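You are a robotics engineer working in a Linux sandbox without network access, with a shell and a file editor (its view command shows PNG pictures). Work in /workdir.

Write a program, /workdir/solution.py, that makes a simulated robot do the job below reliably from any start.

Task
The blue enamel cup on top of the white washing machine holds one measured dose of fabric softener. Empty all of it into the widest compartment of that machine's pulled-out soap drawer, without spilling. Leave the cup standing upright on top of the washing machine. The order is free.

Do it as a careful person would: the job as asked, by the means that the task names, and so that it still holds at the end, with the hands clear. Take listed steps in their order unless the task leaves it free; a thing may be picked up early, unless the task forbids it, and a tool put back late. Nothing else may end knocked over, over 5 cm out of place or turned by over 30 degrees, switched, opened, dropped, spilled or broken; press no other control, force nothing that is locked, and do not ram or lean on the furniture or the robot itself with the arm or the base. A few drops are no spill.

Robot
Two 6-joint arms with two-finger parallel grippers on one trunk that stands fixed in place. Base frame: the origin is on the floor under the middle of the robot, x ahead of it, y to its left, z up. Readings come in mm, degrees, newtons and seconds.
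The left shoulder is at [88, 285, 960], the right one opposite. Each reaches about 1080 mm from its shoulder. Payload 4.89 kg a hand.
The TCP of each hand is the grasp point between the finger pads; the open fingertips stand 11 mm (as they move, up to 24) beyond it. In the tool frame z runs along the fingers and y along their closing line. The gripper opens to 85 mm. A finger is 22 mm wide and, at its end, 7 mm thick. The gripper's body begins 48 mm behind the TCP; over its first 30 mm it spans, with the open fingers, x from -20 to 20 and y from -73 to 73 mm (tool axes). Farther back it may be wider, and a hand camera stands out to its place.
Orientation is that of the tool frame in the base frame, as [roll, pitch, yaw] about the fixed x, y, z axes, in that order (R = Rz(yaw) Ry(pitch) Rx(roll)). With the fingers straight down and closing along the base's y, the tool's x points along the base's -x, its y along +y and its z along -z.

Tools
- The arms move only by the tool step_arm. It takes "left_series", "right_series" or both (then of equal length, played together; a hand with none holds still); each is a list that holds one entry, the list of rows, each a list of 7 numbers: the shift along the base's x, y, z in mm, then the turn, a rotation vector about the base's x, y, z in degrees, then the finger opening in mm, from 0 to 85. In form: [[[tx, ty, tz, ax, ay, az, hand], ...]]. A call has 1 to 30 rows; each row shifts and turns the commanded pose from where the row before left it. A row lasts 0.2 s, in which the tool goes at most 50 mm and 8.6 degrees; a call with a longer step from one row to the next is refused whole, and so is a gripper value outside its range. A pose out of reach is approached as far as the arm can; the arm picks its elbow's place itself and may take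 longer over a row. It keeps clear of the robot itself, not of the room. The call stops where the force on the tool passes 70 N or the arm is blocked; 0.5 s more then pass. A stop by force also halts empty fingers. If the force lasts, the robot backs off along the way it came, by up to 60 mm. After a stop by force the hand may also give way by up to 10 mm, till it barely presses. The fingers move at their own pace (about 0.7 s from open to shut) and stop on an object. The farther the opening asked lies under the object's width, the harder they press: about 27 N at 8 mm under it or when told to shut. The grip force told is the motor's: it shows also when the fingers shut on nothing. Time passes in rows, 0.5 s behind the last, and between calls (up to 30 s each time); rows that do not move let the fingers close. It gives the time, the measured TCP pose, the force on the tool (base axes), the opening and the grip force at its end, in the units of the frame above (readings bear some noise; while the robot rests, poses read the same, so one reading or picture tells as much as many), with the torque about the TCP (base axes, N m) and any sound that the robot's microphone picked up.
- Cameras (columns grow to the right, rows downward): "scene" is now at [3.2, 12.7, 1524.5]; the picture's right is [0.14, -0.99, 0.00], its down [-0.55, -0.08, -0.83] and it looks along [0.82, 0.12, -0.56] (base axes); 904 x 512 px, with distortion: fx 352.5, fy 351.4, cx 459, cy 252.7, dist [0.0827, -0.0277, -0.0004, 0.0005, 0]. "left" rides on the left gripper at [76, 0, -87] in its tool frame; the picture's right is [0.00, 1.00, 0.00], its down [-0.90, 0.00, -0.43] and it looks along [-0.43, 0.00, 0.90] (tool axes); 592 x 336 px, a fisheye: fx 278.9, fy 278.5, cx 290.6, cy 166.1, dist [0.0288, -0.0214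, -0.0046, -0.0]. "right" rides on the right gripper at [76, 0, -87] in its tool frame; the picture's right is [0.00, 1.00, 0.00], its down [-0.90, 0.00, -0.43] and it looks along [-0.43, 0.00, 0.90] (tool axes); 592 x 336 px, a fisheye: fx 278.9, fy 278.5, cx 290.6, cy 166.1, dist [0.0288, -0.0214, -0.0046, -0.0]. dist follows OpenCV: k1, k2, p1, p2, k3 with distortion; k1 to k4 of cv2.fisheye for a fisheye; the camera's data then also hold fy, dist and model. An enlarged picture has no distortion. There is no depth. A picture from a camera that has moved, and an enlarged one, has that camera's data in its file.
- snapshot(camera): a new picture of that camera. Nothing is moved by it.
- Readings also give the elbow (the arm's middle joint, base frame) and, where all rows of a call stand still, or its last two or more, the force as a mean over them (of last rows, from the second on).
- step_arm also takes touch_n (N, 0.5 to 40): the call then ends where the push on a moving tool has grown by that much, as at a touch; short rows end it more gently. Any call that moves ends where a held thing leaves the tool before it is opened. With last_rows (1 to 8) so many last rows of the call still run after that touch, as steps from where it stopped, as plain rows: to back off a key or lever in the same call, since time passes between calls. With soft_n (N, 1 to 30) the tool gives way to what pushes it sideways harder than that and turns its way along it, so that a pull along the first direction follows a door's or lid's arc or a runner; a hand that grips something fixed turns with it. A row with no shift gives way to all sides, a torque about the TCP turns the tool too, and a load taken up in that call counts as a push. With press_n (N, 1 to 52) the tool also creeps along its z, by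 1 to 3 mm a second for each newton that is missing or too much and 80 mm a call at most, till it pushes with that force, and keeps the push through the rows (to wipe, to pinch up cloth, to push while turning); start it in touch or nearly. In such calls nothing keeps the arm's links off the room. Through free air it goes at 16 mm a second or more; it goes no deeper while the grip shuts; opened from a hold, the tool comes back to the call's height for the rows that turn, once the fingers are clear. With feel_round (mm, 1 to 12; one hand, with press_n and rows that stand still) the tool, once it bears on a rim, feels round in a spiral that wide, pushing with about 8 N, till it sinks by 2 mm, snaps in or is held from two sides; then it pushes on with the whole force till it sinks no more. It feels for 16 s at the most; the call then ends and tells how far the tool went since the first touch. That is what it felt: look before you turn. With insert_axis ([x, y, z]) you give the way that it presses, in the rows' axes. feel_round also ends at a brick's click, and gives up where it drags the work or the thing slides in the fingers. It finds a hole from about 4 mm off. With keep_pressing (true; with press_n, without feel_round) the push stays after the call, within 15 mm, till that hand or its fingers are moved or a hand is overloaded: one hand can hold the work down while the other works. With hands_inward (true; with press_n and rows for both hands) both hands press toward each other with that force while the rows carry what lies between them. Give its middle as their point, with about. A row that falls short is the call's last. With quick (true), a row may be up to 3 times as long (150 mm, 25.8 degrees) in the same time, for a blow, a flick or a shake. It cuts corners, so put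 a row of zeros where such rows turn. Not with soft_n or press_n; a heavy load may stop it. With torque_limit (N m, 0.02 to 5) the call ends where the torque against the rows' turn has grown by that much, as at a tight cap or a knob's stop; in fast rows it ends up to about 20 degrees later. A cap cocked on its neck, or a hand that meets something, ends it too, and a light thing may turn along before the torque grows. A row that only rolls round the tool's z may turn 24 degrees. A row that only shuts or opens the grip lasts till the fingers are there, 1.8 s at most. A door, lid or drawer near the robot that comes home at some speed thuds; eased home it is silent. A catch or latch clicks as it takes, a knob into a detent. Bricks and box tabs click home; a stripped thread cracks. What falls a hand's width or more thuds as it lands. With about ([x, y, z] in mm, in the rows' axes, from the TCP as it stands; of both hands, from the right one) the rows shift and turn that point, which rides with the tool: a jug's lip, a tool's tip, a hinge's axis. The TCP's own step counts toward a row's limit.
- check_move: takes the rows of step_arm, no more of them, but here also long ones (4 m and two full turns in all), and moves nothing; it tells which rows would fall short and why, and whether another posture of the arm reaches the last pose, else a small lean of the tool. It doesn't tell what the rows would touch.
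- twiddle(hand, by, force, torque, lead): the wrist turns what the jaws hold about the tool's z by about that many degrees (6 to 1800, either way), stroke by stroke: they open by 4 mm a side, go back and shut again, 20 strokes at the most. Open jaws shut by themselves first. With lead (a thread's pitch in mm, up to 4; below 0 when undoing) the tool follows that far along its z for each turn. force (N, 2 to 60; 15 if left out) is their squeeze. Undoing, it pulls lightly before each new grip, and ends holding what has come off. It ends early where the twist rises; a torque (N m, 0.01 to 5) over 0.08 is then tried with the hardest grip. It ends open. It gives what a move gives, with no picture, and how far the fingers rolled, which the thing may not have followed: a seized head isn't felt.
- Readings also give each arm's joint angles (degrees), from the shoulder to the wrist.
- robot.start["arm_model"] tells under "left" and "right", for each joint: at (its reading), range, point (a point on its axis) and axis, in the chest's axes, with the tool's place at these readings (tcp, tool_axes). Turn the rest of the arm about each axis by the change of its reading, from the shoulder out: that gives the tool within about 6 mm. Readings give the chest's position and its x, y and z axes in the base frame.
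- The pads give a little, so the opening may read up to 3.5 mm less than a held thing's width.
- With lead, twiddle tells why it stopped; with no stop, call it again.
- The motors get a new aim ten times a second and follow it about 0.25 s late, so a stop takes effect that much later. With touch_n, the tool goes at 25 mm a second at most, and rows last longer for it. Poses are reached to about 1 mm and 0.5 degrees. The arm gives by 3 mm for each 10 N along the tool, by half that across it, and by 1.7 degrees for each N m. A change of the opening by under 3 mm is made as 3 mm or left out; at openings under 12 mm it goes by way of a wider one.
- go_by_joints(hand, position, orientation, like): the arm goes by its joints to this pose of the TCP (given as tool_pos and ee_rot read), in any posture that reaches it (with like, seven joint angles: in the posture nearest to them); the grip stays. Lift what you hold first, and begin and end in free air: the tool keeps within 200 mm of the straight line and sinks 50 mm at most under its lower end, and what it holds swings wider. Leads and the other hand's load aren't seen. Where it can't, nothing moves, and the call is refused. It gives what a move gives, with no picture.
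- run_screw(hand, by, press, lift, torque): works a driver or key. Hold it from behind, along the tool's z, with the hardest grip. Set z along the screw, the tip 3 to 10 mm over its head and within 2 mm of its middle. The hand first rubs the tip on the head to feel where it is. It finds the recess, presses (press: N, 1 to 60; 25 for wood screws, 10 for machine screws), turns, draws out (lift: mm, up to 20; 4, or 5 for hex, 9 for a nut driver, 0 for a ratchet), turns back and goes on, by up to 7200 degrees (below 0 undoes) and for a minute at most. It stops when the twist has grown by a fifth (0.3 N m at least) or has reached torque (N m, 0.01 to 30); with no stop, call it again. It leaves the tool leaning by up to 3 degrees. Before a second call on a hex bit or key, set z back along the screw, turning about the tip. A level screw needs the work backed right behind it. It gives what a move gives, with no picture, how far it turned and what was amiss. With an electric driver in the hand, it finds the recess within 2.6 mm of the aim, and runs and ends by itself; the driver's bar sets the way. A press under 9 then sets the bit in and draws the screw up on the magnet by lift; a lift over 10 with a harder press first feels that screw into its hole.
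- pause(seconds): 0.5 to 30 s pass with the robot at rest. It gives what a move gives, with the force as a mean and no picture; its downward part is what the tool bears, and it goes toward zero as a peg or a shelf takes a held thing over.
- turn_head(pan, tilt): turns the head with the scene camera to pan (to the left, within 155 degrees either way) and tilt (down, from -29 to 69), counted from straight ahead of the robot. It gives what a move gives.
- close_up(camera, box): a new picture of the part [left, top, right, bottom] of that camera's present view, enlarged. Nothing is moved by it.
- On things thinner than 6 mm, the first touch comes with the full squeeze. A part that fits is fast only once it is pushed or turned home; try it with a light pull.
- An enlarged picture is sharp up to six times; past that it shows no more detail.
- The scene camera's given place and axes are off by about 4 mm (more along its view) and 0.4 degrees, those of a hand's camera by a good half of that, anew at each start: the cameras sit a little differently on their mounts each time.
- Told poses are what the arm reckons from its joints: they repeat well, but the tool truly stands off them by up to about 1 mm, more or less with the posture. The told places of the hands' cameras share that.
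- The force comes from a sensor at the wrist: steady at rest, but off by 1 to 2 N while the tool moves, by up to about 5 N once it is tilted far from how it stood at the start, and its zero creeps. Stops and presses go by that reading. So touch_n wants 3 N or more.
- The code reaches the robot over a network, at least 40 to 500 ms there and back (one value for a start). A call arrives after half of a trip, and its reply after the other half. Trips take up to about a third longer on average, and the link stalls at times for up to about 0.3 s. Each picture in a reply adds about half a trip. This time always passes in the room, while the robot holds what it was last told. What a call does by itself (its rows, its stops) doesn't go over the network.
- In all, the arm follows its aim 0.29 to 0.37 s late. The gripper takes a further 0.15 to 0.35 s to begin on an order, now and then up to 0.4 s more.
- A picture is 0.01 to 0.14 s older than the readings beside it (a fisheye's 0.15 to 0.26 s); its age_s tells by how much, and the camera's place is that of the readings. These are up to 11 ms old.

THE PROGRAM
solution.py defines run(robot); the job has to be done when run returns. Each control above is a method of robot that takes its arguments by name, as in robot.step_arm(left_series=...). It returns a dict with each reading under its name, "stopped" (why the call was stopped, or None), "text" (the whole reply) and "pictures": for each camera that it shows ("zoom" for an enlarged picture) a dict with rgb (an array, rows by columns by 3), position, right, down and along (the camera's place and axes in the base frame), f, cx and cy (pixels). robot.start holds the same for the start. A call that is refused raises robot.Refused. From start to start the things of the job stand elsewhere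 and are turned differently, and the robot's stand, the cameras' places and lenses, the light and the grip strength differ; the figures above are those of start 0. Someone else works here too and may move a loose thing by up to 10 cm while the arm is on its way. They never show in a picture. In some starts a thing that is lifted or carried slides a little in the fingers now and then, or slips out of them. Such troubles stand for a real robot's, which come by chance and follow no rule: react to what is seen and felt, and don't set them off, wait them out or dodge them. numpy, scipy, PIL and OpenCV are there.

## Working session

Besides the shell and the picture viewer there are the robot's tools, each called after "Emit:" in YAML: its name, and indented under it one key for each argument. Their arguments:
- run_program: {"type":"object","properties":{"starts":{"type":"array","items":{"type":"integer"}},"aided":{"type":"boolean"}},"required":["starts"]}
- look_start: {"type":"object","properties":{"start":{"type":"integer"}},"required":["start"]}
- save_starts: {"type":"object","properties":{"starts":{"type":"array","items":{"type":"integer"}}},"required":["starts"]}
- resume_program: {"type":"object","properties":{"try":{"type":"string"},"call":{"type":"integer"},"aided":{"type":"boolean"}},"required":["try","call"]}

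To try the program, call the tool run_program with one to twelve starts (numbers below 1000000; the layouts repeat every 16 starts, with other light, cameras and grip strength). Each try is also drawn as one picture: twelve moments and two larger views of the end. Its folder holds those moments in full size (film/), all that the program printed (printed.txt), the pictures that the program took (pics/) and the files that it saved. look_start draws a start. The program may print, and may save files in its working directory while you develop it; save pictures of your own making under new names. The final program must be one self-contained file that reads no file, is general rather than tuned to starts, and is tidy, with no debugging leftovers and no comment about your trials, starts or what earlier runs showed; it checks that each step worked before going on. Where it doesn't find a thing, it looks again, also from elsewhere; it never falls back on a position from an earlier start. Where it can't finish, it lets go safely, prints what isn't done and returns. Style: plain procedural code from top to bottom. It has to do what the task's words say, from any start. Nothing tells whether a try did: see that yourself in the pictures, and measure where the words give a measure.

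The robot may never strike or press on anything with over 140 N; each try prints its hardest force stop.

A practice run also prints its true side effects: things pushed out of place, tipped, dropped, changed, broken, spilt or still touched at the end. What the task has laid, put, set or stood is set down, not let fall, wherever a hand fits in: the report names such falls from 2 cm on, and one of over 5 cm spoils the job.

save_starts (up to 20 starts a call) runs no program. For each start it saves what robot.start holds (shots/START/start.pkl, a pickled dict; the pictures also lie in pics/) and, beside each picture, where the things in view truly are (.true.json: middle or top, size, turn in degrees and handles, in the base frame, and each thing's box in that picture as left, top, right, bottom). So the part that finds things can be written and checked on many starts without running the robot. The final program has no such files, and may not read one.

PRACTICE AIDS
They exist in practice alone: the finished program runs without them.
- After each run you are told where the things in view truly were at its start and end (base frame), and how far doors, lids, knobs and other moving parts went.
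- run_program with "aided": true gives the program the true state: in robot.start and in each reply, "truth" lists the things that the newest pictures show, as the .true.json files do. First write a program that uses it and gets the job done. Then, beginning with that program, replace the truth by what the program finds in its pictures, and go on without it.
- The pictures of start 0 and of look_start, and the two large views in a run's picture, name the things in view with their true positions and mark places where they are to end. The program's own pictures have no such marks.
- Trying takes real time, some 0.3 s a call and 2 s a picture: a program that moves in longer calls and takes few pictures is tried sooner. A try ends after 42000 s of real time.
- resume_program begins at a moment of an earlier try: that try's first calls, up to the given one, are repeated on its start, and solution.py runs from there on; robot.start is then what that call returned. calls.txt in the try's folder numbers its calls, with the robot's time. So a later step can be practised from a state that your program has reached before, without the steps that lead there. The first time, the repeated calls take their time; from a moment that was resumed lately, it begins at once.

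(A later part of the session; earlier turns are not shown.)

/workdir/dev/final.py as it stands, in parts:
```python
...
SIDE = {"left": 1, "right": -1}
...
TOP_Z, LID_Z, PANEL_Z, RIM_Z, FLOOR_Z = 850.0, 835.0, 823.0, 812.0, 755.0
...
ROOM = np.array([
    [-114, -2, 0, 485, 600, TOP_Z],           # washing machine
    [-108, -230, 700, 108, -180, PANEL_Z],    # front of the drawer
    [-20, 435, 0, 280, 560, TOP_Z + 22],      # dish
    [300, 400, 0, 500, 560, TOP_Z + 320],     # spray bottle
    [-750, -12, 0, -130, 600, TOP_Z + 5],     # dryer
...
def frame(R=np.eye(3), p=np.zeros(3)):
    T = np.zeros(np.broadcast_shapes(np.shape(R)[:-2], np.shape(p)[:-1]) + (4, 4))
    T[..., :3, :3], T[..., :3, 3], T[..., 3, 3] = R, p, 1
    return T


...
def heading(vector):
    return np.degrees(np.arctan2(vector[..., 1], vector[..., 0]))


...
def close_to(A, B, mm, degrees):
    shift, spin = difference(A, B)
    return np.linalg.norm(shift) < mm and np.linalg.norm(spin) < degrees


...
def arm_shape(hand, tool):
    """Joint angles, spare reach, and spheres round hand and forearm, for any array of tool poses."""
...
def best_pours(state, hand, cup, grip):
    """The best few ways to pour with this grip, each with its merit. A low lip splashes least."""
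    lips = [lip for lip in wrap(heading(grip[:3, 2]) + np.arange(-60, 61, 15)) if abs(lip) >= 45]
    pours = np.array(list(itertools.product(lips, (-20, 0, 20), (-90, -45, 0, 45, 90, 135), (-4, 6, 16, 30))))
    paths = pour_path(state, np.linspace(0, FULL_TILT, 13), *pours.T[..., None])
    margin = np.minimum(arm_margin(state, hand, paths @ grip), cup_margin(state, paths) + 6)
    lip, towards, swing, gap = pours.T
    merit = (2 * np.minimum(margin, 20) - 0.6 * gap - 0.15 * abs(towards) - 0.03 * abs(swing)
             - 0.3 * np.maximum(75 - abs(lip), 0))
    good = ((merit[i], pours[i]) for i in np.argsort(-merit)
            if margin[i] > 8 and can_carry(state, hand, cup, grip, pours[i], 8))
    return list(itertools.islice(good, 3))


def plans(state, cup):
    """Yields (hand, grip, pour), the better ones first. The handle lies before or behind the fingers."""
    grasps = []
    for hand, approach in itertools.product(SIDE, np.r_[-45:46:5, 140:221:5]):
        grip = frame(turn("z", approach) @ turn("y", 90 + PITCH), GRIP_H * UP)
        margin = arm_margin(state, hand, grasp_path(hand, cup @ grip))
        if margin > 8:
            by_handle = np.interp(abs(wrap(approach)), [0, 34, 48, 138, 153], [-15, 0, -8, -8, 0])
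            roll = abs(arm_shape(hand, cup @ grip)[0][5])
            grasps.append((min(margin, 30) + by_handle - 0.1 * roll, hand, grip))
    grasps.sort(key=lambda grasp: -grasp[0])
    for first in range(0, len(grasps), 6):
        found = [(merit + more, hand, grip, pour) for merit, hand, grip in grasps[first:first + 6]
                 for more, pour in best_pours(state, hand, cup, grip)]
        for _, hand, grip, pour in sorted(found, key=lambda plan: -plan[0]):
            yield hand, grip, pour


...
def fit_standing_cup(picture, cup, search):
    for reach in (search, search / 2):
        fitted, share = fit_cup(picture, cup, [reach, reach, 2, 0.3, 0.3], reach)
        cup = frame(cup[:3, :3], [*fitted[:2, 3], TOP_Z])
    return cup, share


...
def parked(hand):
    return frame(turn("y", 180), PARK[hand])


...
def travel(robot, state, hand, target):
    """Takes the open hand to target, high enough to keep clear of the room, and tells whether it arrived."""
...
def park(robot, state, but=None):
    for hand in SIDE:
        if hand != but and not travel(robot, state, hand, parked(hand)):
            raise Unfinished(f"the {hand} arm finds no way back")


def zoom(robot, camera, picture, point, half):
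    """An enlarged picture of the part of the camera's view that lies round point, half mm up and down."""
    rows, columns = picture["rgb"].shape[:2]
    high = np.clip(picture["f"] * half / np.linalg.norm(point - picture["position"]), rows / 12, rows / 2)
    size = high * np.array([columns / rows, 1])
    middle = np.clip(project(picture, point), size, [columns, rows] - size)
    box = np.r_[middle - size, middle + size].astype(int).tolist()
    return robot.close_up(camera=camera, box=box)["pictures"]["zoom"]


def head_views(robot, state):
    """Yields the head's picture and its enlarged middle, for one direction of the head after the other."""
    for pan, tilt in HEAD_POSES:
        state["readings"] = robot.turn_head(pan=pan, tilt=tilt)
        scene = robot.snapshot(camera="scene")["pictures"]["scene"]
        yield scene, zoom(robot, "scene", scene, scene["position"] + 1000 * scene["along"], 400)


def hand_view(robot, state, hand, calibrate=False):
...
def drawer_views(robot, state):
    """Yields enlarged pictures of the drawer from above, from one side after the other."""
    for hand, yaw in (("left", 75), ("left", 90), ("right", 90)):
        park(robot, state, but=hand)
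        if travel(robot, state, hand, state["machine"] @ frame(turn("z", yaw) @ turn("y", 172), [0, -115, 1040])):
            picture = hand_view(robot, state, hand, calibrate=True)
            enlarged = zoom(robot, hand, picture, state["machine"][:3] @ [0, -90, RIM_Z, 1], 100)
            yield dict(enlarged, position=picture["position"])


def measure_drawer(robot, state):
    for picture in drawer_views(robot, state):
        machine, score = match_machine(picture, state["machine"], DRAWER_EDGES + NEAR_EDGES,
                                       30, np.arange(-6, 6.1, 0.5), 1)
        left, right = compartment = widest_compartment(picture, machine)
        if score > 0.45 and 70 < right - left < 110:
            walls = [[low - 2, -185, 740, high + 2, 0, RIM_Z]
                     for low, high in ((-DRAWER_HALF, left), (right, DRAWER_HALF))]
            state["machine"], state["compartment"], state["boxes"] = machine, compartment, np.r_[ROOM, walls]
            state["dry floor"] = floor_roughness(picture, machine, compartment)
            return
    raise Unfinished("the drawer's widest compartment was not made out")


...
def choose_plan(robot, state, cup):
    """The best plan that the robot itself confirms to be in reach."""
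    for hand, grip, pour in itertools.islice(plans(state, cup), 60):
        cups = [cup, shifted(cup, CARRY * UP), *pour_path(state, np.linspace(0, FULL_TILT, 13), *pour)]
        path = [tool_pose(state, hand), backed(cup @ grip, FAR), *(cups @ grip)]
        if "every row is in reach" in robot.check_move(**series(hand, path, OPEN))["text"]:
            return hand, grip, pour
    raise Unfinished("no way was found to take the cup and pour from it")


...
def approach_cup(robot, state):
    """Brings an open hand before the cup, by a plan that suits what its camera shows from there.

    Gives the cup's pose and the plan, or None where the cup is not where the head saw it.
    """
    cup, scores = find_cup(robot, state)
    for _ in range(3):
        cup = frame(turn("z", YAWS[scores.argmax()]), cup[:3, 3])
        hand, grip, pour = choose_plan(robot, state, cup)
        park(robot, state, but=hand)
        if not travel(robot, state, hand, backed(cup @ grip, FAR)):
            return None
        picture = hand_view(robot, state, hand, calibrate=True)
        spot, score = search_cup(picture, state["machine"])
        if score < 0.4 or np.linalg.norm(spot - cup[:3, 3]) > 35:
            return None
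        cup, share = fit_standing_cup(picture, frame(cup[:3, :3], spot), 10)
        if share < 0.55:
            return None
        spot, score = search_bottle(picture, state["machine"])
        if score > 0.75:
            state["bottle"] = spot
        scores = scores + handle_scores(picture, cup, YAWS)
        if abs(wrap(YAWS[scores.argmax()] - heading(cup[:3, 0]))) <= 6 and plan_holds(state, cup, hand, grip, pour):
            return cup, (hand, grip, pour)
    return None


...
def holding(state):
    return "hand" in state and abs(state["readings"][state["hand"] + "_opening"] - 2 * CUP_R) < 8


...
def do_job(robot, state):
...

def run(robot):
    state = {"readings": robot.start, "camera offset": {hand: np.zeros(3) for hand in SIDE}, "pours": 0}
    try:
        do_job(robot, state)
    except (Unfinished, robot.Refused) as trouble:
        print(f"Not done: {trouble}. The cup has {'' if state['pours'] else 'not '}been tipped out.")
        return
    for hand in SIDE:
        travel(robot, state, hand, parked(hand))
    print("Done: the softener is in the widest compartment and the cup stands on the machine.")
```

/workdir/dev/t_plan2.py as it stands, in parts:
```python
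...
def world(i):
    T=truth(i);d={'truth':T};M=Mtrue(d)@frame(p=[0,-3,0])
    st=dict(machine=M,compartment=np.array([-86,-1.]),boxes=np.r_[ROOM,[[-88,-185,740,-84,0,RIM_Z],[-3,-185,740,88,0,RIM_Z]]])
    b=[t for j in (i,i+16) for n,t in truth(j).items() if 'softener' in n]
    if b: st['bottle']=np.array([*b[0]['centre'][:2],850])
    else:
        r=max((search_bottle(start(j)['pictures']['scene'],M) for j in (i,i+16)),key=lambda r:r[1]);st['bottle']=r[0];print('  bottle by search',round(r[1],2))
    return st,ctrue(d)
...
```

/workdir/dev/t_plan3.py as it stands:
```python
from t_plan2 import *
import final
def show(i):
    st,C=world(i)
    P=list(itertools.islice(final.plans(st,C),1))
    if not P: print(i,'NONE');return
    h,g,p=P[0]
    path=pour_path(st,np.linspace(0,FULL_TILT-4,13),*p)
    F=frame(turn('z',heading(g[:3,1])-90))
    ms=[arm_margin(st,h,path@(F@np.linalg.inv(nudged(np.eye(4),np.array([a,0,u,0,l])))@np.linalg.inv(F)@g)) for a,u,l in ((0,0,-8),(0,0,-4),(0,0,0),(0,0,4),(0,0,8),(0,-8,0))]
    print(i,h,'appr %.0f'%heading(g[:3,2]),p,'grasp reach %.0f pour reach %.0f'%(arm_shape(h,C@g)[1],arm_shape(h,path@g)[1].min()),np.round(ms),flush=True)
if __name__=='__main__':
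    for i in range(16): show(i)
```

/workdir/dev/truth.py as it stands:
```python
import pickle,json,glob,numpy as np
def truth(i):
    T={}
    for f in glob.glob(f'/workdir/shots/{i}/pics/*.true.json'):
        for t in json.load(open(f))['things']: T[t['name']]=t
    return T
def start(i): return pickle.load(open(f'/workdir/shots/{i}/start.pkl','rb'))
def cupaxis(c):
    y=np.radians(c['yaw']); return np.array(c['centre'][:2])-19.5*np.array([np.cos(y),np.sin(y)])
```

```bash
cd /workdir/dev; python - <<'E'
s=open('final.py').read()
def rep(a,b):
    global s
    assert s.count(a)==1,a
    s=s.replace(a,b)
rep('''    """The best few ways to pour with this grip, each with its merit. A low lip splashes least."""
''','''    """The best few ways to pour with this grip, each with its merit.

    A low lip splashes least, and spare reach allows for a cup that leans in the fingers.
    """
''')
rep('''    lip, towards, swing, gap = pours.T
    merit = (2 * np.minimum(margin, 20) - 0.6 * gap - 0.15 * abs(towards) - 0.03 * abs(swing)
             - 0.3 * np.maximum(75 - abs(lip), 0))
''','''    reach = arm_shape(hand, paths[:, ::2] @ grip)[1].min(-1)
    lip, towards, swing, gap = pours.T
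    merit = (2 * np.minimum(margin, 20) + 0.4 * np.minimum(reach, 40) - 0.6 * gap - 0.15 * abs(towards)
             - 0.03 * abs(swing) - 0.3 * np.maximum(75 - abs(lip), 0))
''')
# the other hand is out of the way before a plan is checked
rep('''    for hand, grip, pour in itertools.islice(plans(state, cup), 60):
''','''    for hand, grip, pour in itertools.islice(plans(state, cup), 60):
        park(robot, state, but=hand)
''')
rep('''        hand, grip, pour = choose_plan(robot, state, cup)
        park(robot, state, but=hand)
''','''        hand, grip, pour = choose_plan(robot, state, cup)
''')
# the head's place is corrected by the hand's measure of the drawer
rep('''        scene = robot.snapshot(camera="scene")["pictures"]["scene"]
        yield scene, zoom(robot, "scene", scene, scene["position"] + 1000 * scene["along"], 400)
''','''        scene = robot.snapshot(camera="scene")["pictures"]["scene"]
        scene = dict(scene, position=scene["position"] + state["camera offset"]["scene"])
        yield scene, zoom(robot, "scene", scene, scene["position"] + 1000 * scene["along"], 400)
''')
rep('''    return robot.close_up(camera=camera, box=box)["pictures"]["zoom"]
''','''    return dict(robot.close_up(camera=camera, box=box)["pictures"]["zoom"], position=picture["position"])
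''')
rep('''            enlarged = zoom(robot, hand, picture, state["machine"][:3] @ [0, -90, RIM_Z, 1], 100)
            yield dict(enlarged, position=picture["position"])
''','''            yield zoom(robot, hand, picture, state["machine"][:3] @ [0, -90, RIM_Z, 1], 100)
''')
rep('''def measure_drawer(robot, state):
''','''def measure_drawer(robot, state):
    """Measures the drawer from close by. This also tells how far off the head's camera sees things."""
''')
rep('''            state["machine"], state["compartment"], state["boxes"] = machine, compartment, np.r_[ROOM, walls]
''','''            state["camera offset"]["scene"] = machine[:3, 3] - state["machine"][:3, 3]
            state["machine"], state["compartment"], state["boxes"] = machine, compartment, np.r_[ROOM, walls]
''')
rep('''    state = {"readings": robot.start, "camera offset": {hand: np.zeros(3) for hand in SIDE}, "pours": 0}
''','''    state = {"readings": robot.start, "camera offset": dict.fromkeys(["scene", *SIDE], np.zeros(3)), "pours": 0}
''')
rep('''        if score < 0.4 or np.linalg.norm(spot - cup[:3, 3]) > 35:
            return None
        cup, share = fit_standing_cup(picture, frame(cup[:3, :3], spot), 10)
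        if share < 0.55:
            return None
''','''        seen, share = fit_standing_cup(picture, frame(cup[:3, :3], spot), 10)
        if score < 0.4 or share < 0.55 or not close_to(seen, cup, 40, 1):
            return None
        cup = seen
''')
open('final.py','w').write(s)
E
python t_plan3.py | grep -v "by search"
```

```text
0 left appr 155 [125.   0.   0.  16.] grasp reach 32 pour reach 152 [10. 19. 19. 19. 19. 20.]
1 left appr 160 [145. -20.   0.  16.] grasp reach 125 pour reach 53 [31. 31. 31. 31. 31. 31.]
2 left appr -155 [-155.  -20.    0.   16.] grasp reach 195 pour reach 53 [19. 25. 31. 34. 30. 30.]
3 right appr -165 [-180.    0.   90.    6.] grasp reach 92 pour reach 51 [21. 21. 20. 20. 16. 21.]
4 left appr -35 [-65.   0.   0.  16.] grasp reach 170 pour reach 125 [17. 19. 19. 19. 19. 20.]
5 left appr 35 [65. 20.  0. 16.] grasp reach 284 pour reach 81 [15. 21. 21. 21. 21. 20.]
6 left appr 35 [65. 20.  0. 16.] grasp reach 122 pour reach 30 [16. 21. 21. 21. 21. 20.]
7 left appr -155 [175.   0.   0.  16.] grasp reach 62 pour reach 125 [17. 19. 19. 19. 19. 20.]
8 right appr 175 [160.   0.  90.   6.] grasp reach 76 pour reach 51 [21. 21. 20. 20. 16. 21.]
9 right appr -155 [-170.    0.   90.    6.] grasp reach 100 pour reach 52 [21. 21. 20. 20. 18. 21.]
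10 left appr -165 [-180.  -20.    0.   16.] grasp reach 22 pour reach 53 [31. 31. 31. 31. 31. 31.]
11 left appr 35 [65. 20.  0. 16.] grasp reach 240 pour reach 75 [ 9. 15. 21. 21. 21. 20.]
12 left appr -155 [-170.  -20.    0.   16.] grasp reach 15 pour reach 53 [31. 31. 31. 31. 31. 31.]
13 left appr -35 [-65.   0.   0.  16.] grasp reach 52 pour reach 192 [11. 19. 19. 19. 19. 20.]
14 left appr -35 [-65.   0.   0.  16.] grasp reach 71 pour reach 192 [11. 19. 19. 19. 19. 20.]
15 right appr -155 [-170.    0.   90.    6.] grasp reach 48 pour reach 51 [21. 21. 20. 20. 16. 21.]
```

```bash
cd /workdir/dev; python - <<'E'
s=open('final.py').read()
def rep(a,b):
    global s
    assert s.count(a)==1,a
    s=s.replace(a,b)
rep('''    """Yields (hand, grip, pour), the better ones first. The handle lies before or behind the fingers."""
''','''    """Yields (hand, grip, pour), the better ones first.

    The handle lies before or behind the fingers, and a side from which the hand has not yet come is preferred.
    """
''')
rep('''            grasps.append((min(margin, 30) + by_handle - 0.1 * roll, hand, grip))
''','''            repeats = sum(close_to(cup @ grip, earlier, 30, 8) for earlier in state["grasps"])
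            grasps.append((min(margin, 30) + by_handle - 0.1 * roll - 4 * repeats, hand, grip))
''')
rep('''["text"]:
            return hand, grip, pour
''','''["text"]:
            state["grasps"].append(cup @ grip)
            return hand, grip, pour
''')
i=s.index('def run(robot):')
s=s[:i]+'''def run(robot):
    state = {"readings": robot.start, "camera offset": dict.fromkeys(["scene", *SIDE], np.zeros(3)),
             "grasps": [], "pours": 0}
    try:
        do_job(robot, state)
        print("Done: the softener is in the widest compartment and the cup stands on the machine.")
    except (Unfinished, robot.Refused) as trouble:
        print(f"Not done: {trouble}. The cup has {'' if state['pours'] else 'not '}been tipped out.")
    if "machine" in state and not holding(state):
        for hand in SIDE:
            travel(robot, state, hand, parked(hand))
'''
open('final.py','w').write(s)
E
awk 'length>120{print FILENAME": "FNR": "length}' final.py
cat > t_plan4.py <<'E'
from t_plan2 import *
import final
for i in (0,3,6,10,11,12):
    st,C=world(i);st['grasps']=[];out=[]
    for k in range(4):
        h,g,p=next(final.plans(st,C));st['grasps'].append(C@g);out.append('%s %.0f %s'%(h,heading(g[:3,2]),p))
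    print(i,' | '.join(out),flush=True)
E
python t_plan4.py | grep -v "by search"; diff final_v3.py final.py | head -120; cp final.py ../solution.py
```

```text
0 left 155 [125.   0.   0.  16.] | left 165 [135.   0.   0.  16.] | left 145 [115.   0.   0.  16.] | left 155 [125.   0.   0.  16.]
3 right -165 [-180.    0.   90.    6.] | right -155 [-170.    0.   90.    6.] | right -175 [170.   0.  90.   6.] | right 175 [160.   0.  90.   6.]
6 left 35 [65. 20.  0. 16.] | left 45 [75. 20.  0. 16.] | left 35 [65. 20.  0. 16.] | left 45 [75. 20.  0. 16.]
10 left -165 [-180.  -20.    0.   16.] | right -155 [-170.    0.   90.    6.] | left -175 [170. -20.   0.  16.] | left 175 [160. -20.   0.  16.]
11 left 35 [65. 20.  0. 16.] | left 45 [75. 20.  0. 16.] | left -35 [-65.   0.   0.  16.] | left 35 [65. 20.  0. 16.]
12 left -155 [-170.  -20.    0.   16.] | left -145 [-160.  -20.    0.   16.] | left -155 [-170.  -20.    0.   16.] | left -145 [-160.  -20.    0.   16.]
211c211,214
<     """The best few ways to pour with this grip, each with its merit. A low lip splashes least."""
---
>     """The best few ways to pour with this grip, each with its merit.
> 
>     A low lip splashes least, and spare reach allows for a cup that leans in the fingers.
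>     """
215a219
>     reach = arm_shape(hand, paths[:, ::2] @ grip)[1].min(-1)
217,218c221,222
<     merit = (2 * np.minimum(margin, 20) - 0.6 * gap - 0.15 * abs(towards) - 0.03 * abs(swing)
<              - 0.3 * np.maximum(75 - abs(lip), 0))
---
>     merit = (2 * np.minimum(margin, 20) + 0.4 * np.minimum(reach, 40) - 0.6 * gap - 0.15 * abs(towards)
>              - 0.03 * abs(swing) - 0.3 * np.maximum(75 - abs(lip), 0))
225c229,232
<     """Yields (hand, grip, pour), the better ones first. The handle lies before or behind the fingers."""
---
>     """Yields (hand, grip, pour), the better ones first.
> 
>     The handle lies before or behind the fingers, and a side from which the hand has not yet come is preferred.
>     """
233c240,241
<             grasps.append((min(margin, 30) + by_handle - 0.1 * roll, hand, grip))
---
>             repeats = sum(close_to(cup @ grip, earlier, 30, 8) for earlier in state["grasps"])
>             grasps.append((min(margin, 30) + by_handle - 0.1 * roll - 4 * repeats, hand, grip))
523c531
<     return robot.close_up(camera=camera, box=box)["pictures"]["zoom"]
---
>     return dict(robot.close_up(camera=camera, box=box)["pictures"]["zoom"], position=picture["position"])
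530a539
>         scene = dict(scene, position=scene["position"] + state["camera offset"]["scene"])
564,565c573
<             enlarged = zoom(robot, hand, picture, state["machine"][:3] @ [0, -90, RIM_Z, 1], 100)
<             yield dict(enlarged, position=picture["position"])
---
>             yield zoom(robot, hand, picture, state["machine"][:3] @ [0, -90, RIM_Z, 1], 100)
568a577
>     """Measures the drawer from close by. This also tells how far off the head's camera sees things."""
575a585
>             state["camera offset"]["scene"] = machine[:3, 3] - state["machine"][:3, 3]
600a611
>         park(robot, state, but=hand)
603a615
>             state["grasps"].append(cup @ grip)
622d633
<         park(robot, state, but=hand)
627,630c638,639
<         if score < 0.4 or np.linalg.norm(spot - cup[:3, 3]) > 35:
<             return None
<         cup, share = fit_standing_cup(picture, frame(cup[:3, :3], spot), 10)
<         if share < 0.55:
---
>         seen, share = fit_standing_cup(picture, frame(cup[:3, :3], spot), 10)
>         if score < 0.4 or share < 0.55 or not close_to(seen, cup, 40, 1):
631a641
>         cup = seen
810c820,821
<     state = {"readings": robot.start, "camera offset": {hand: np.zeros(3) for hand in SIDE}, "pours": 0}
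---
>     state = {"readings": robot.start, "camera offset": dict.fromkeys(["scene", *SIDE], np.zeros(3)),
>              "grasps": [], "pours": 0}
812a824
>         print("Done: the softener is in the widest compartment and the cup stands on the machine.")
815,818c827,829
<         return
<     for hand in SIDE:
<         travel(robot, state, hand, parked(hand))
<     print("Done: the softener is in the widest compartment and the cup stands on the machine.")
---
>     if "machine" in state and not holding(state):
>         for hand in SIDE:
>             travel(robot, state, hand, parked(hand))
```

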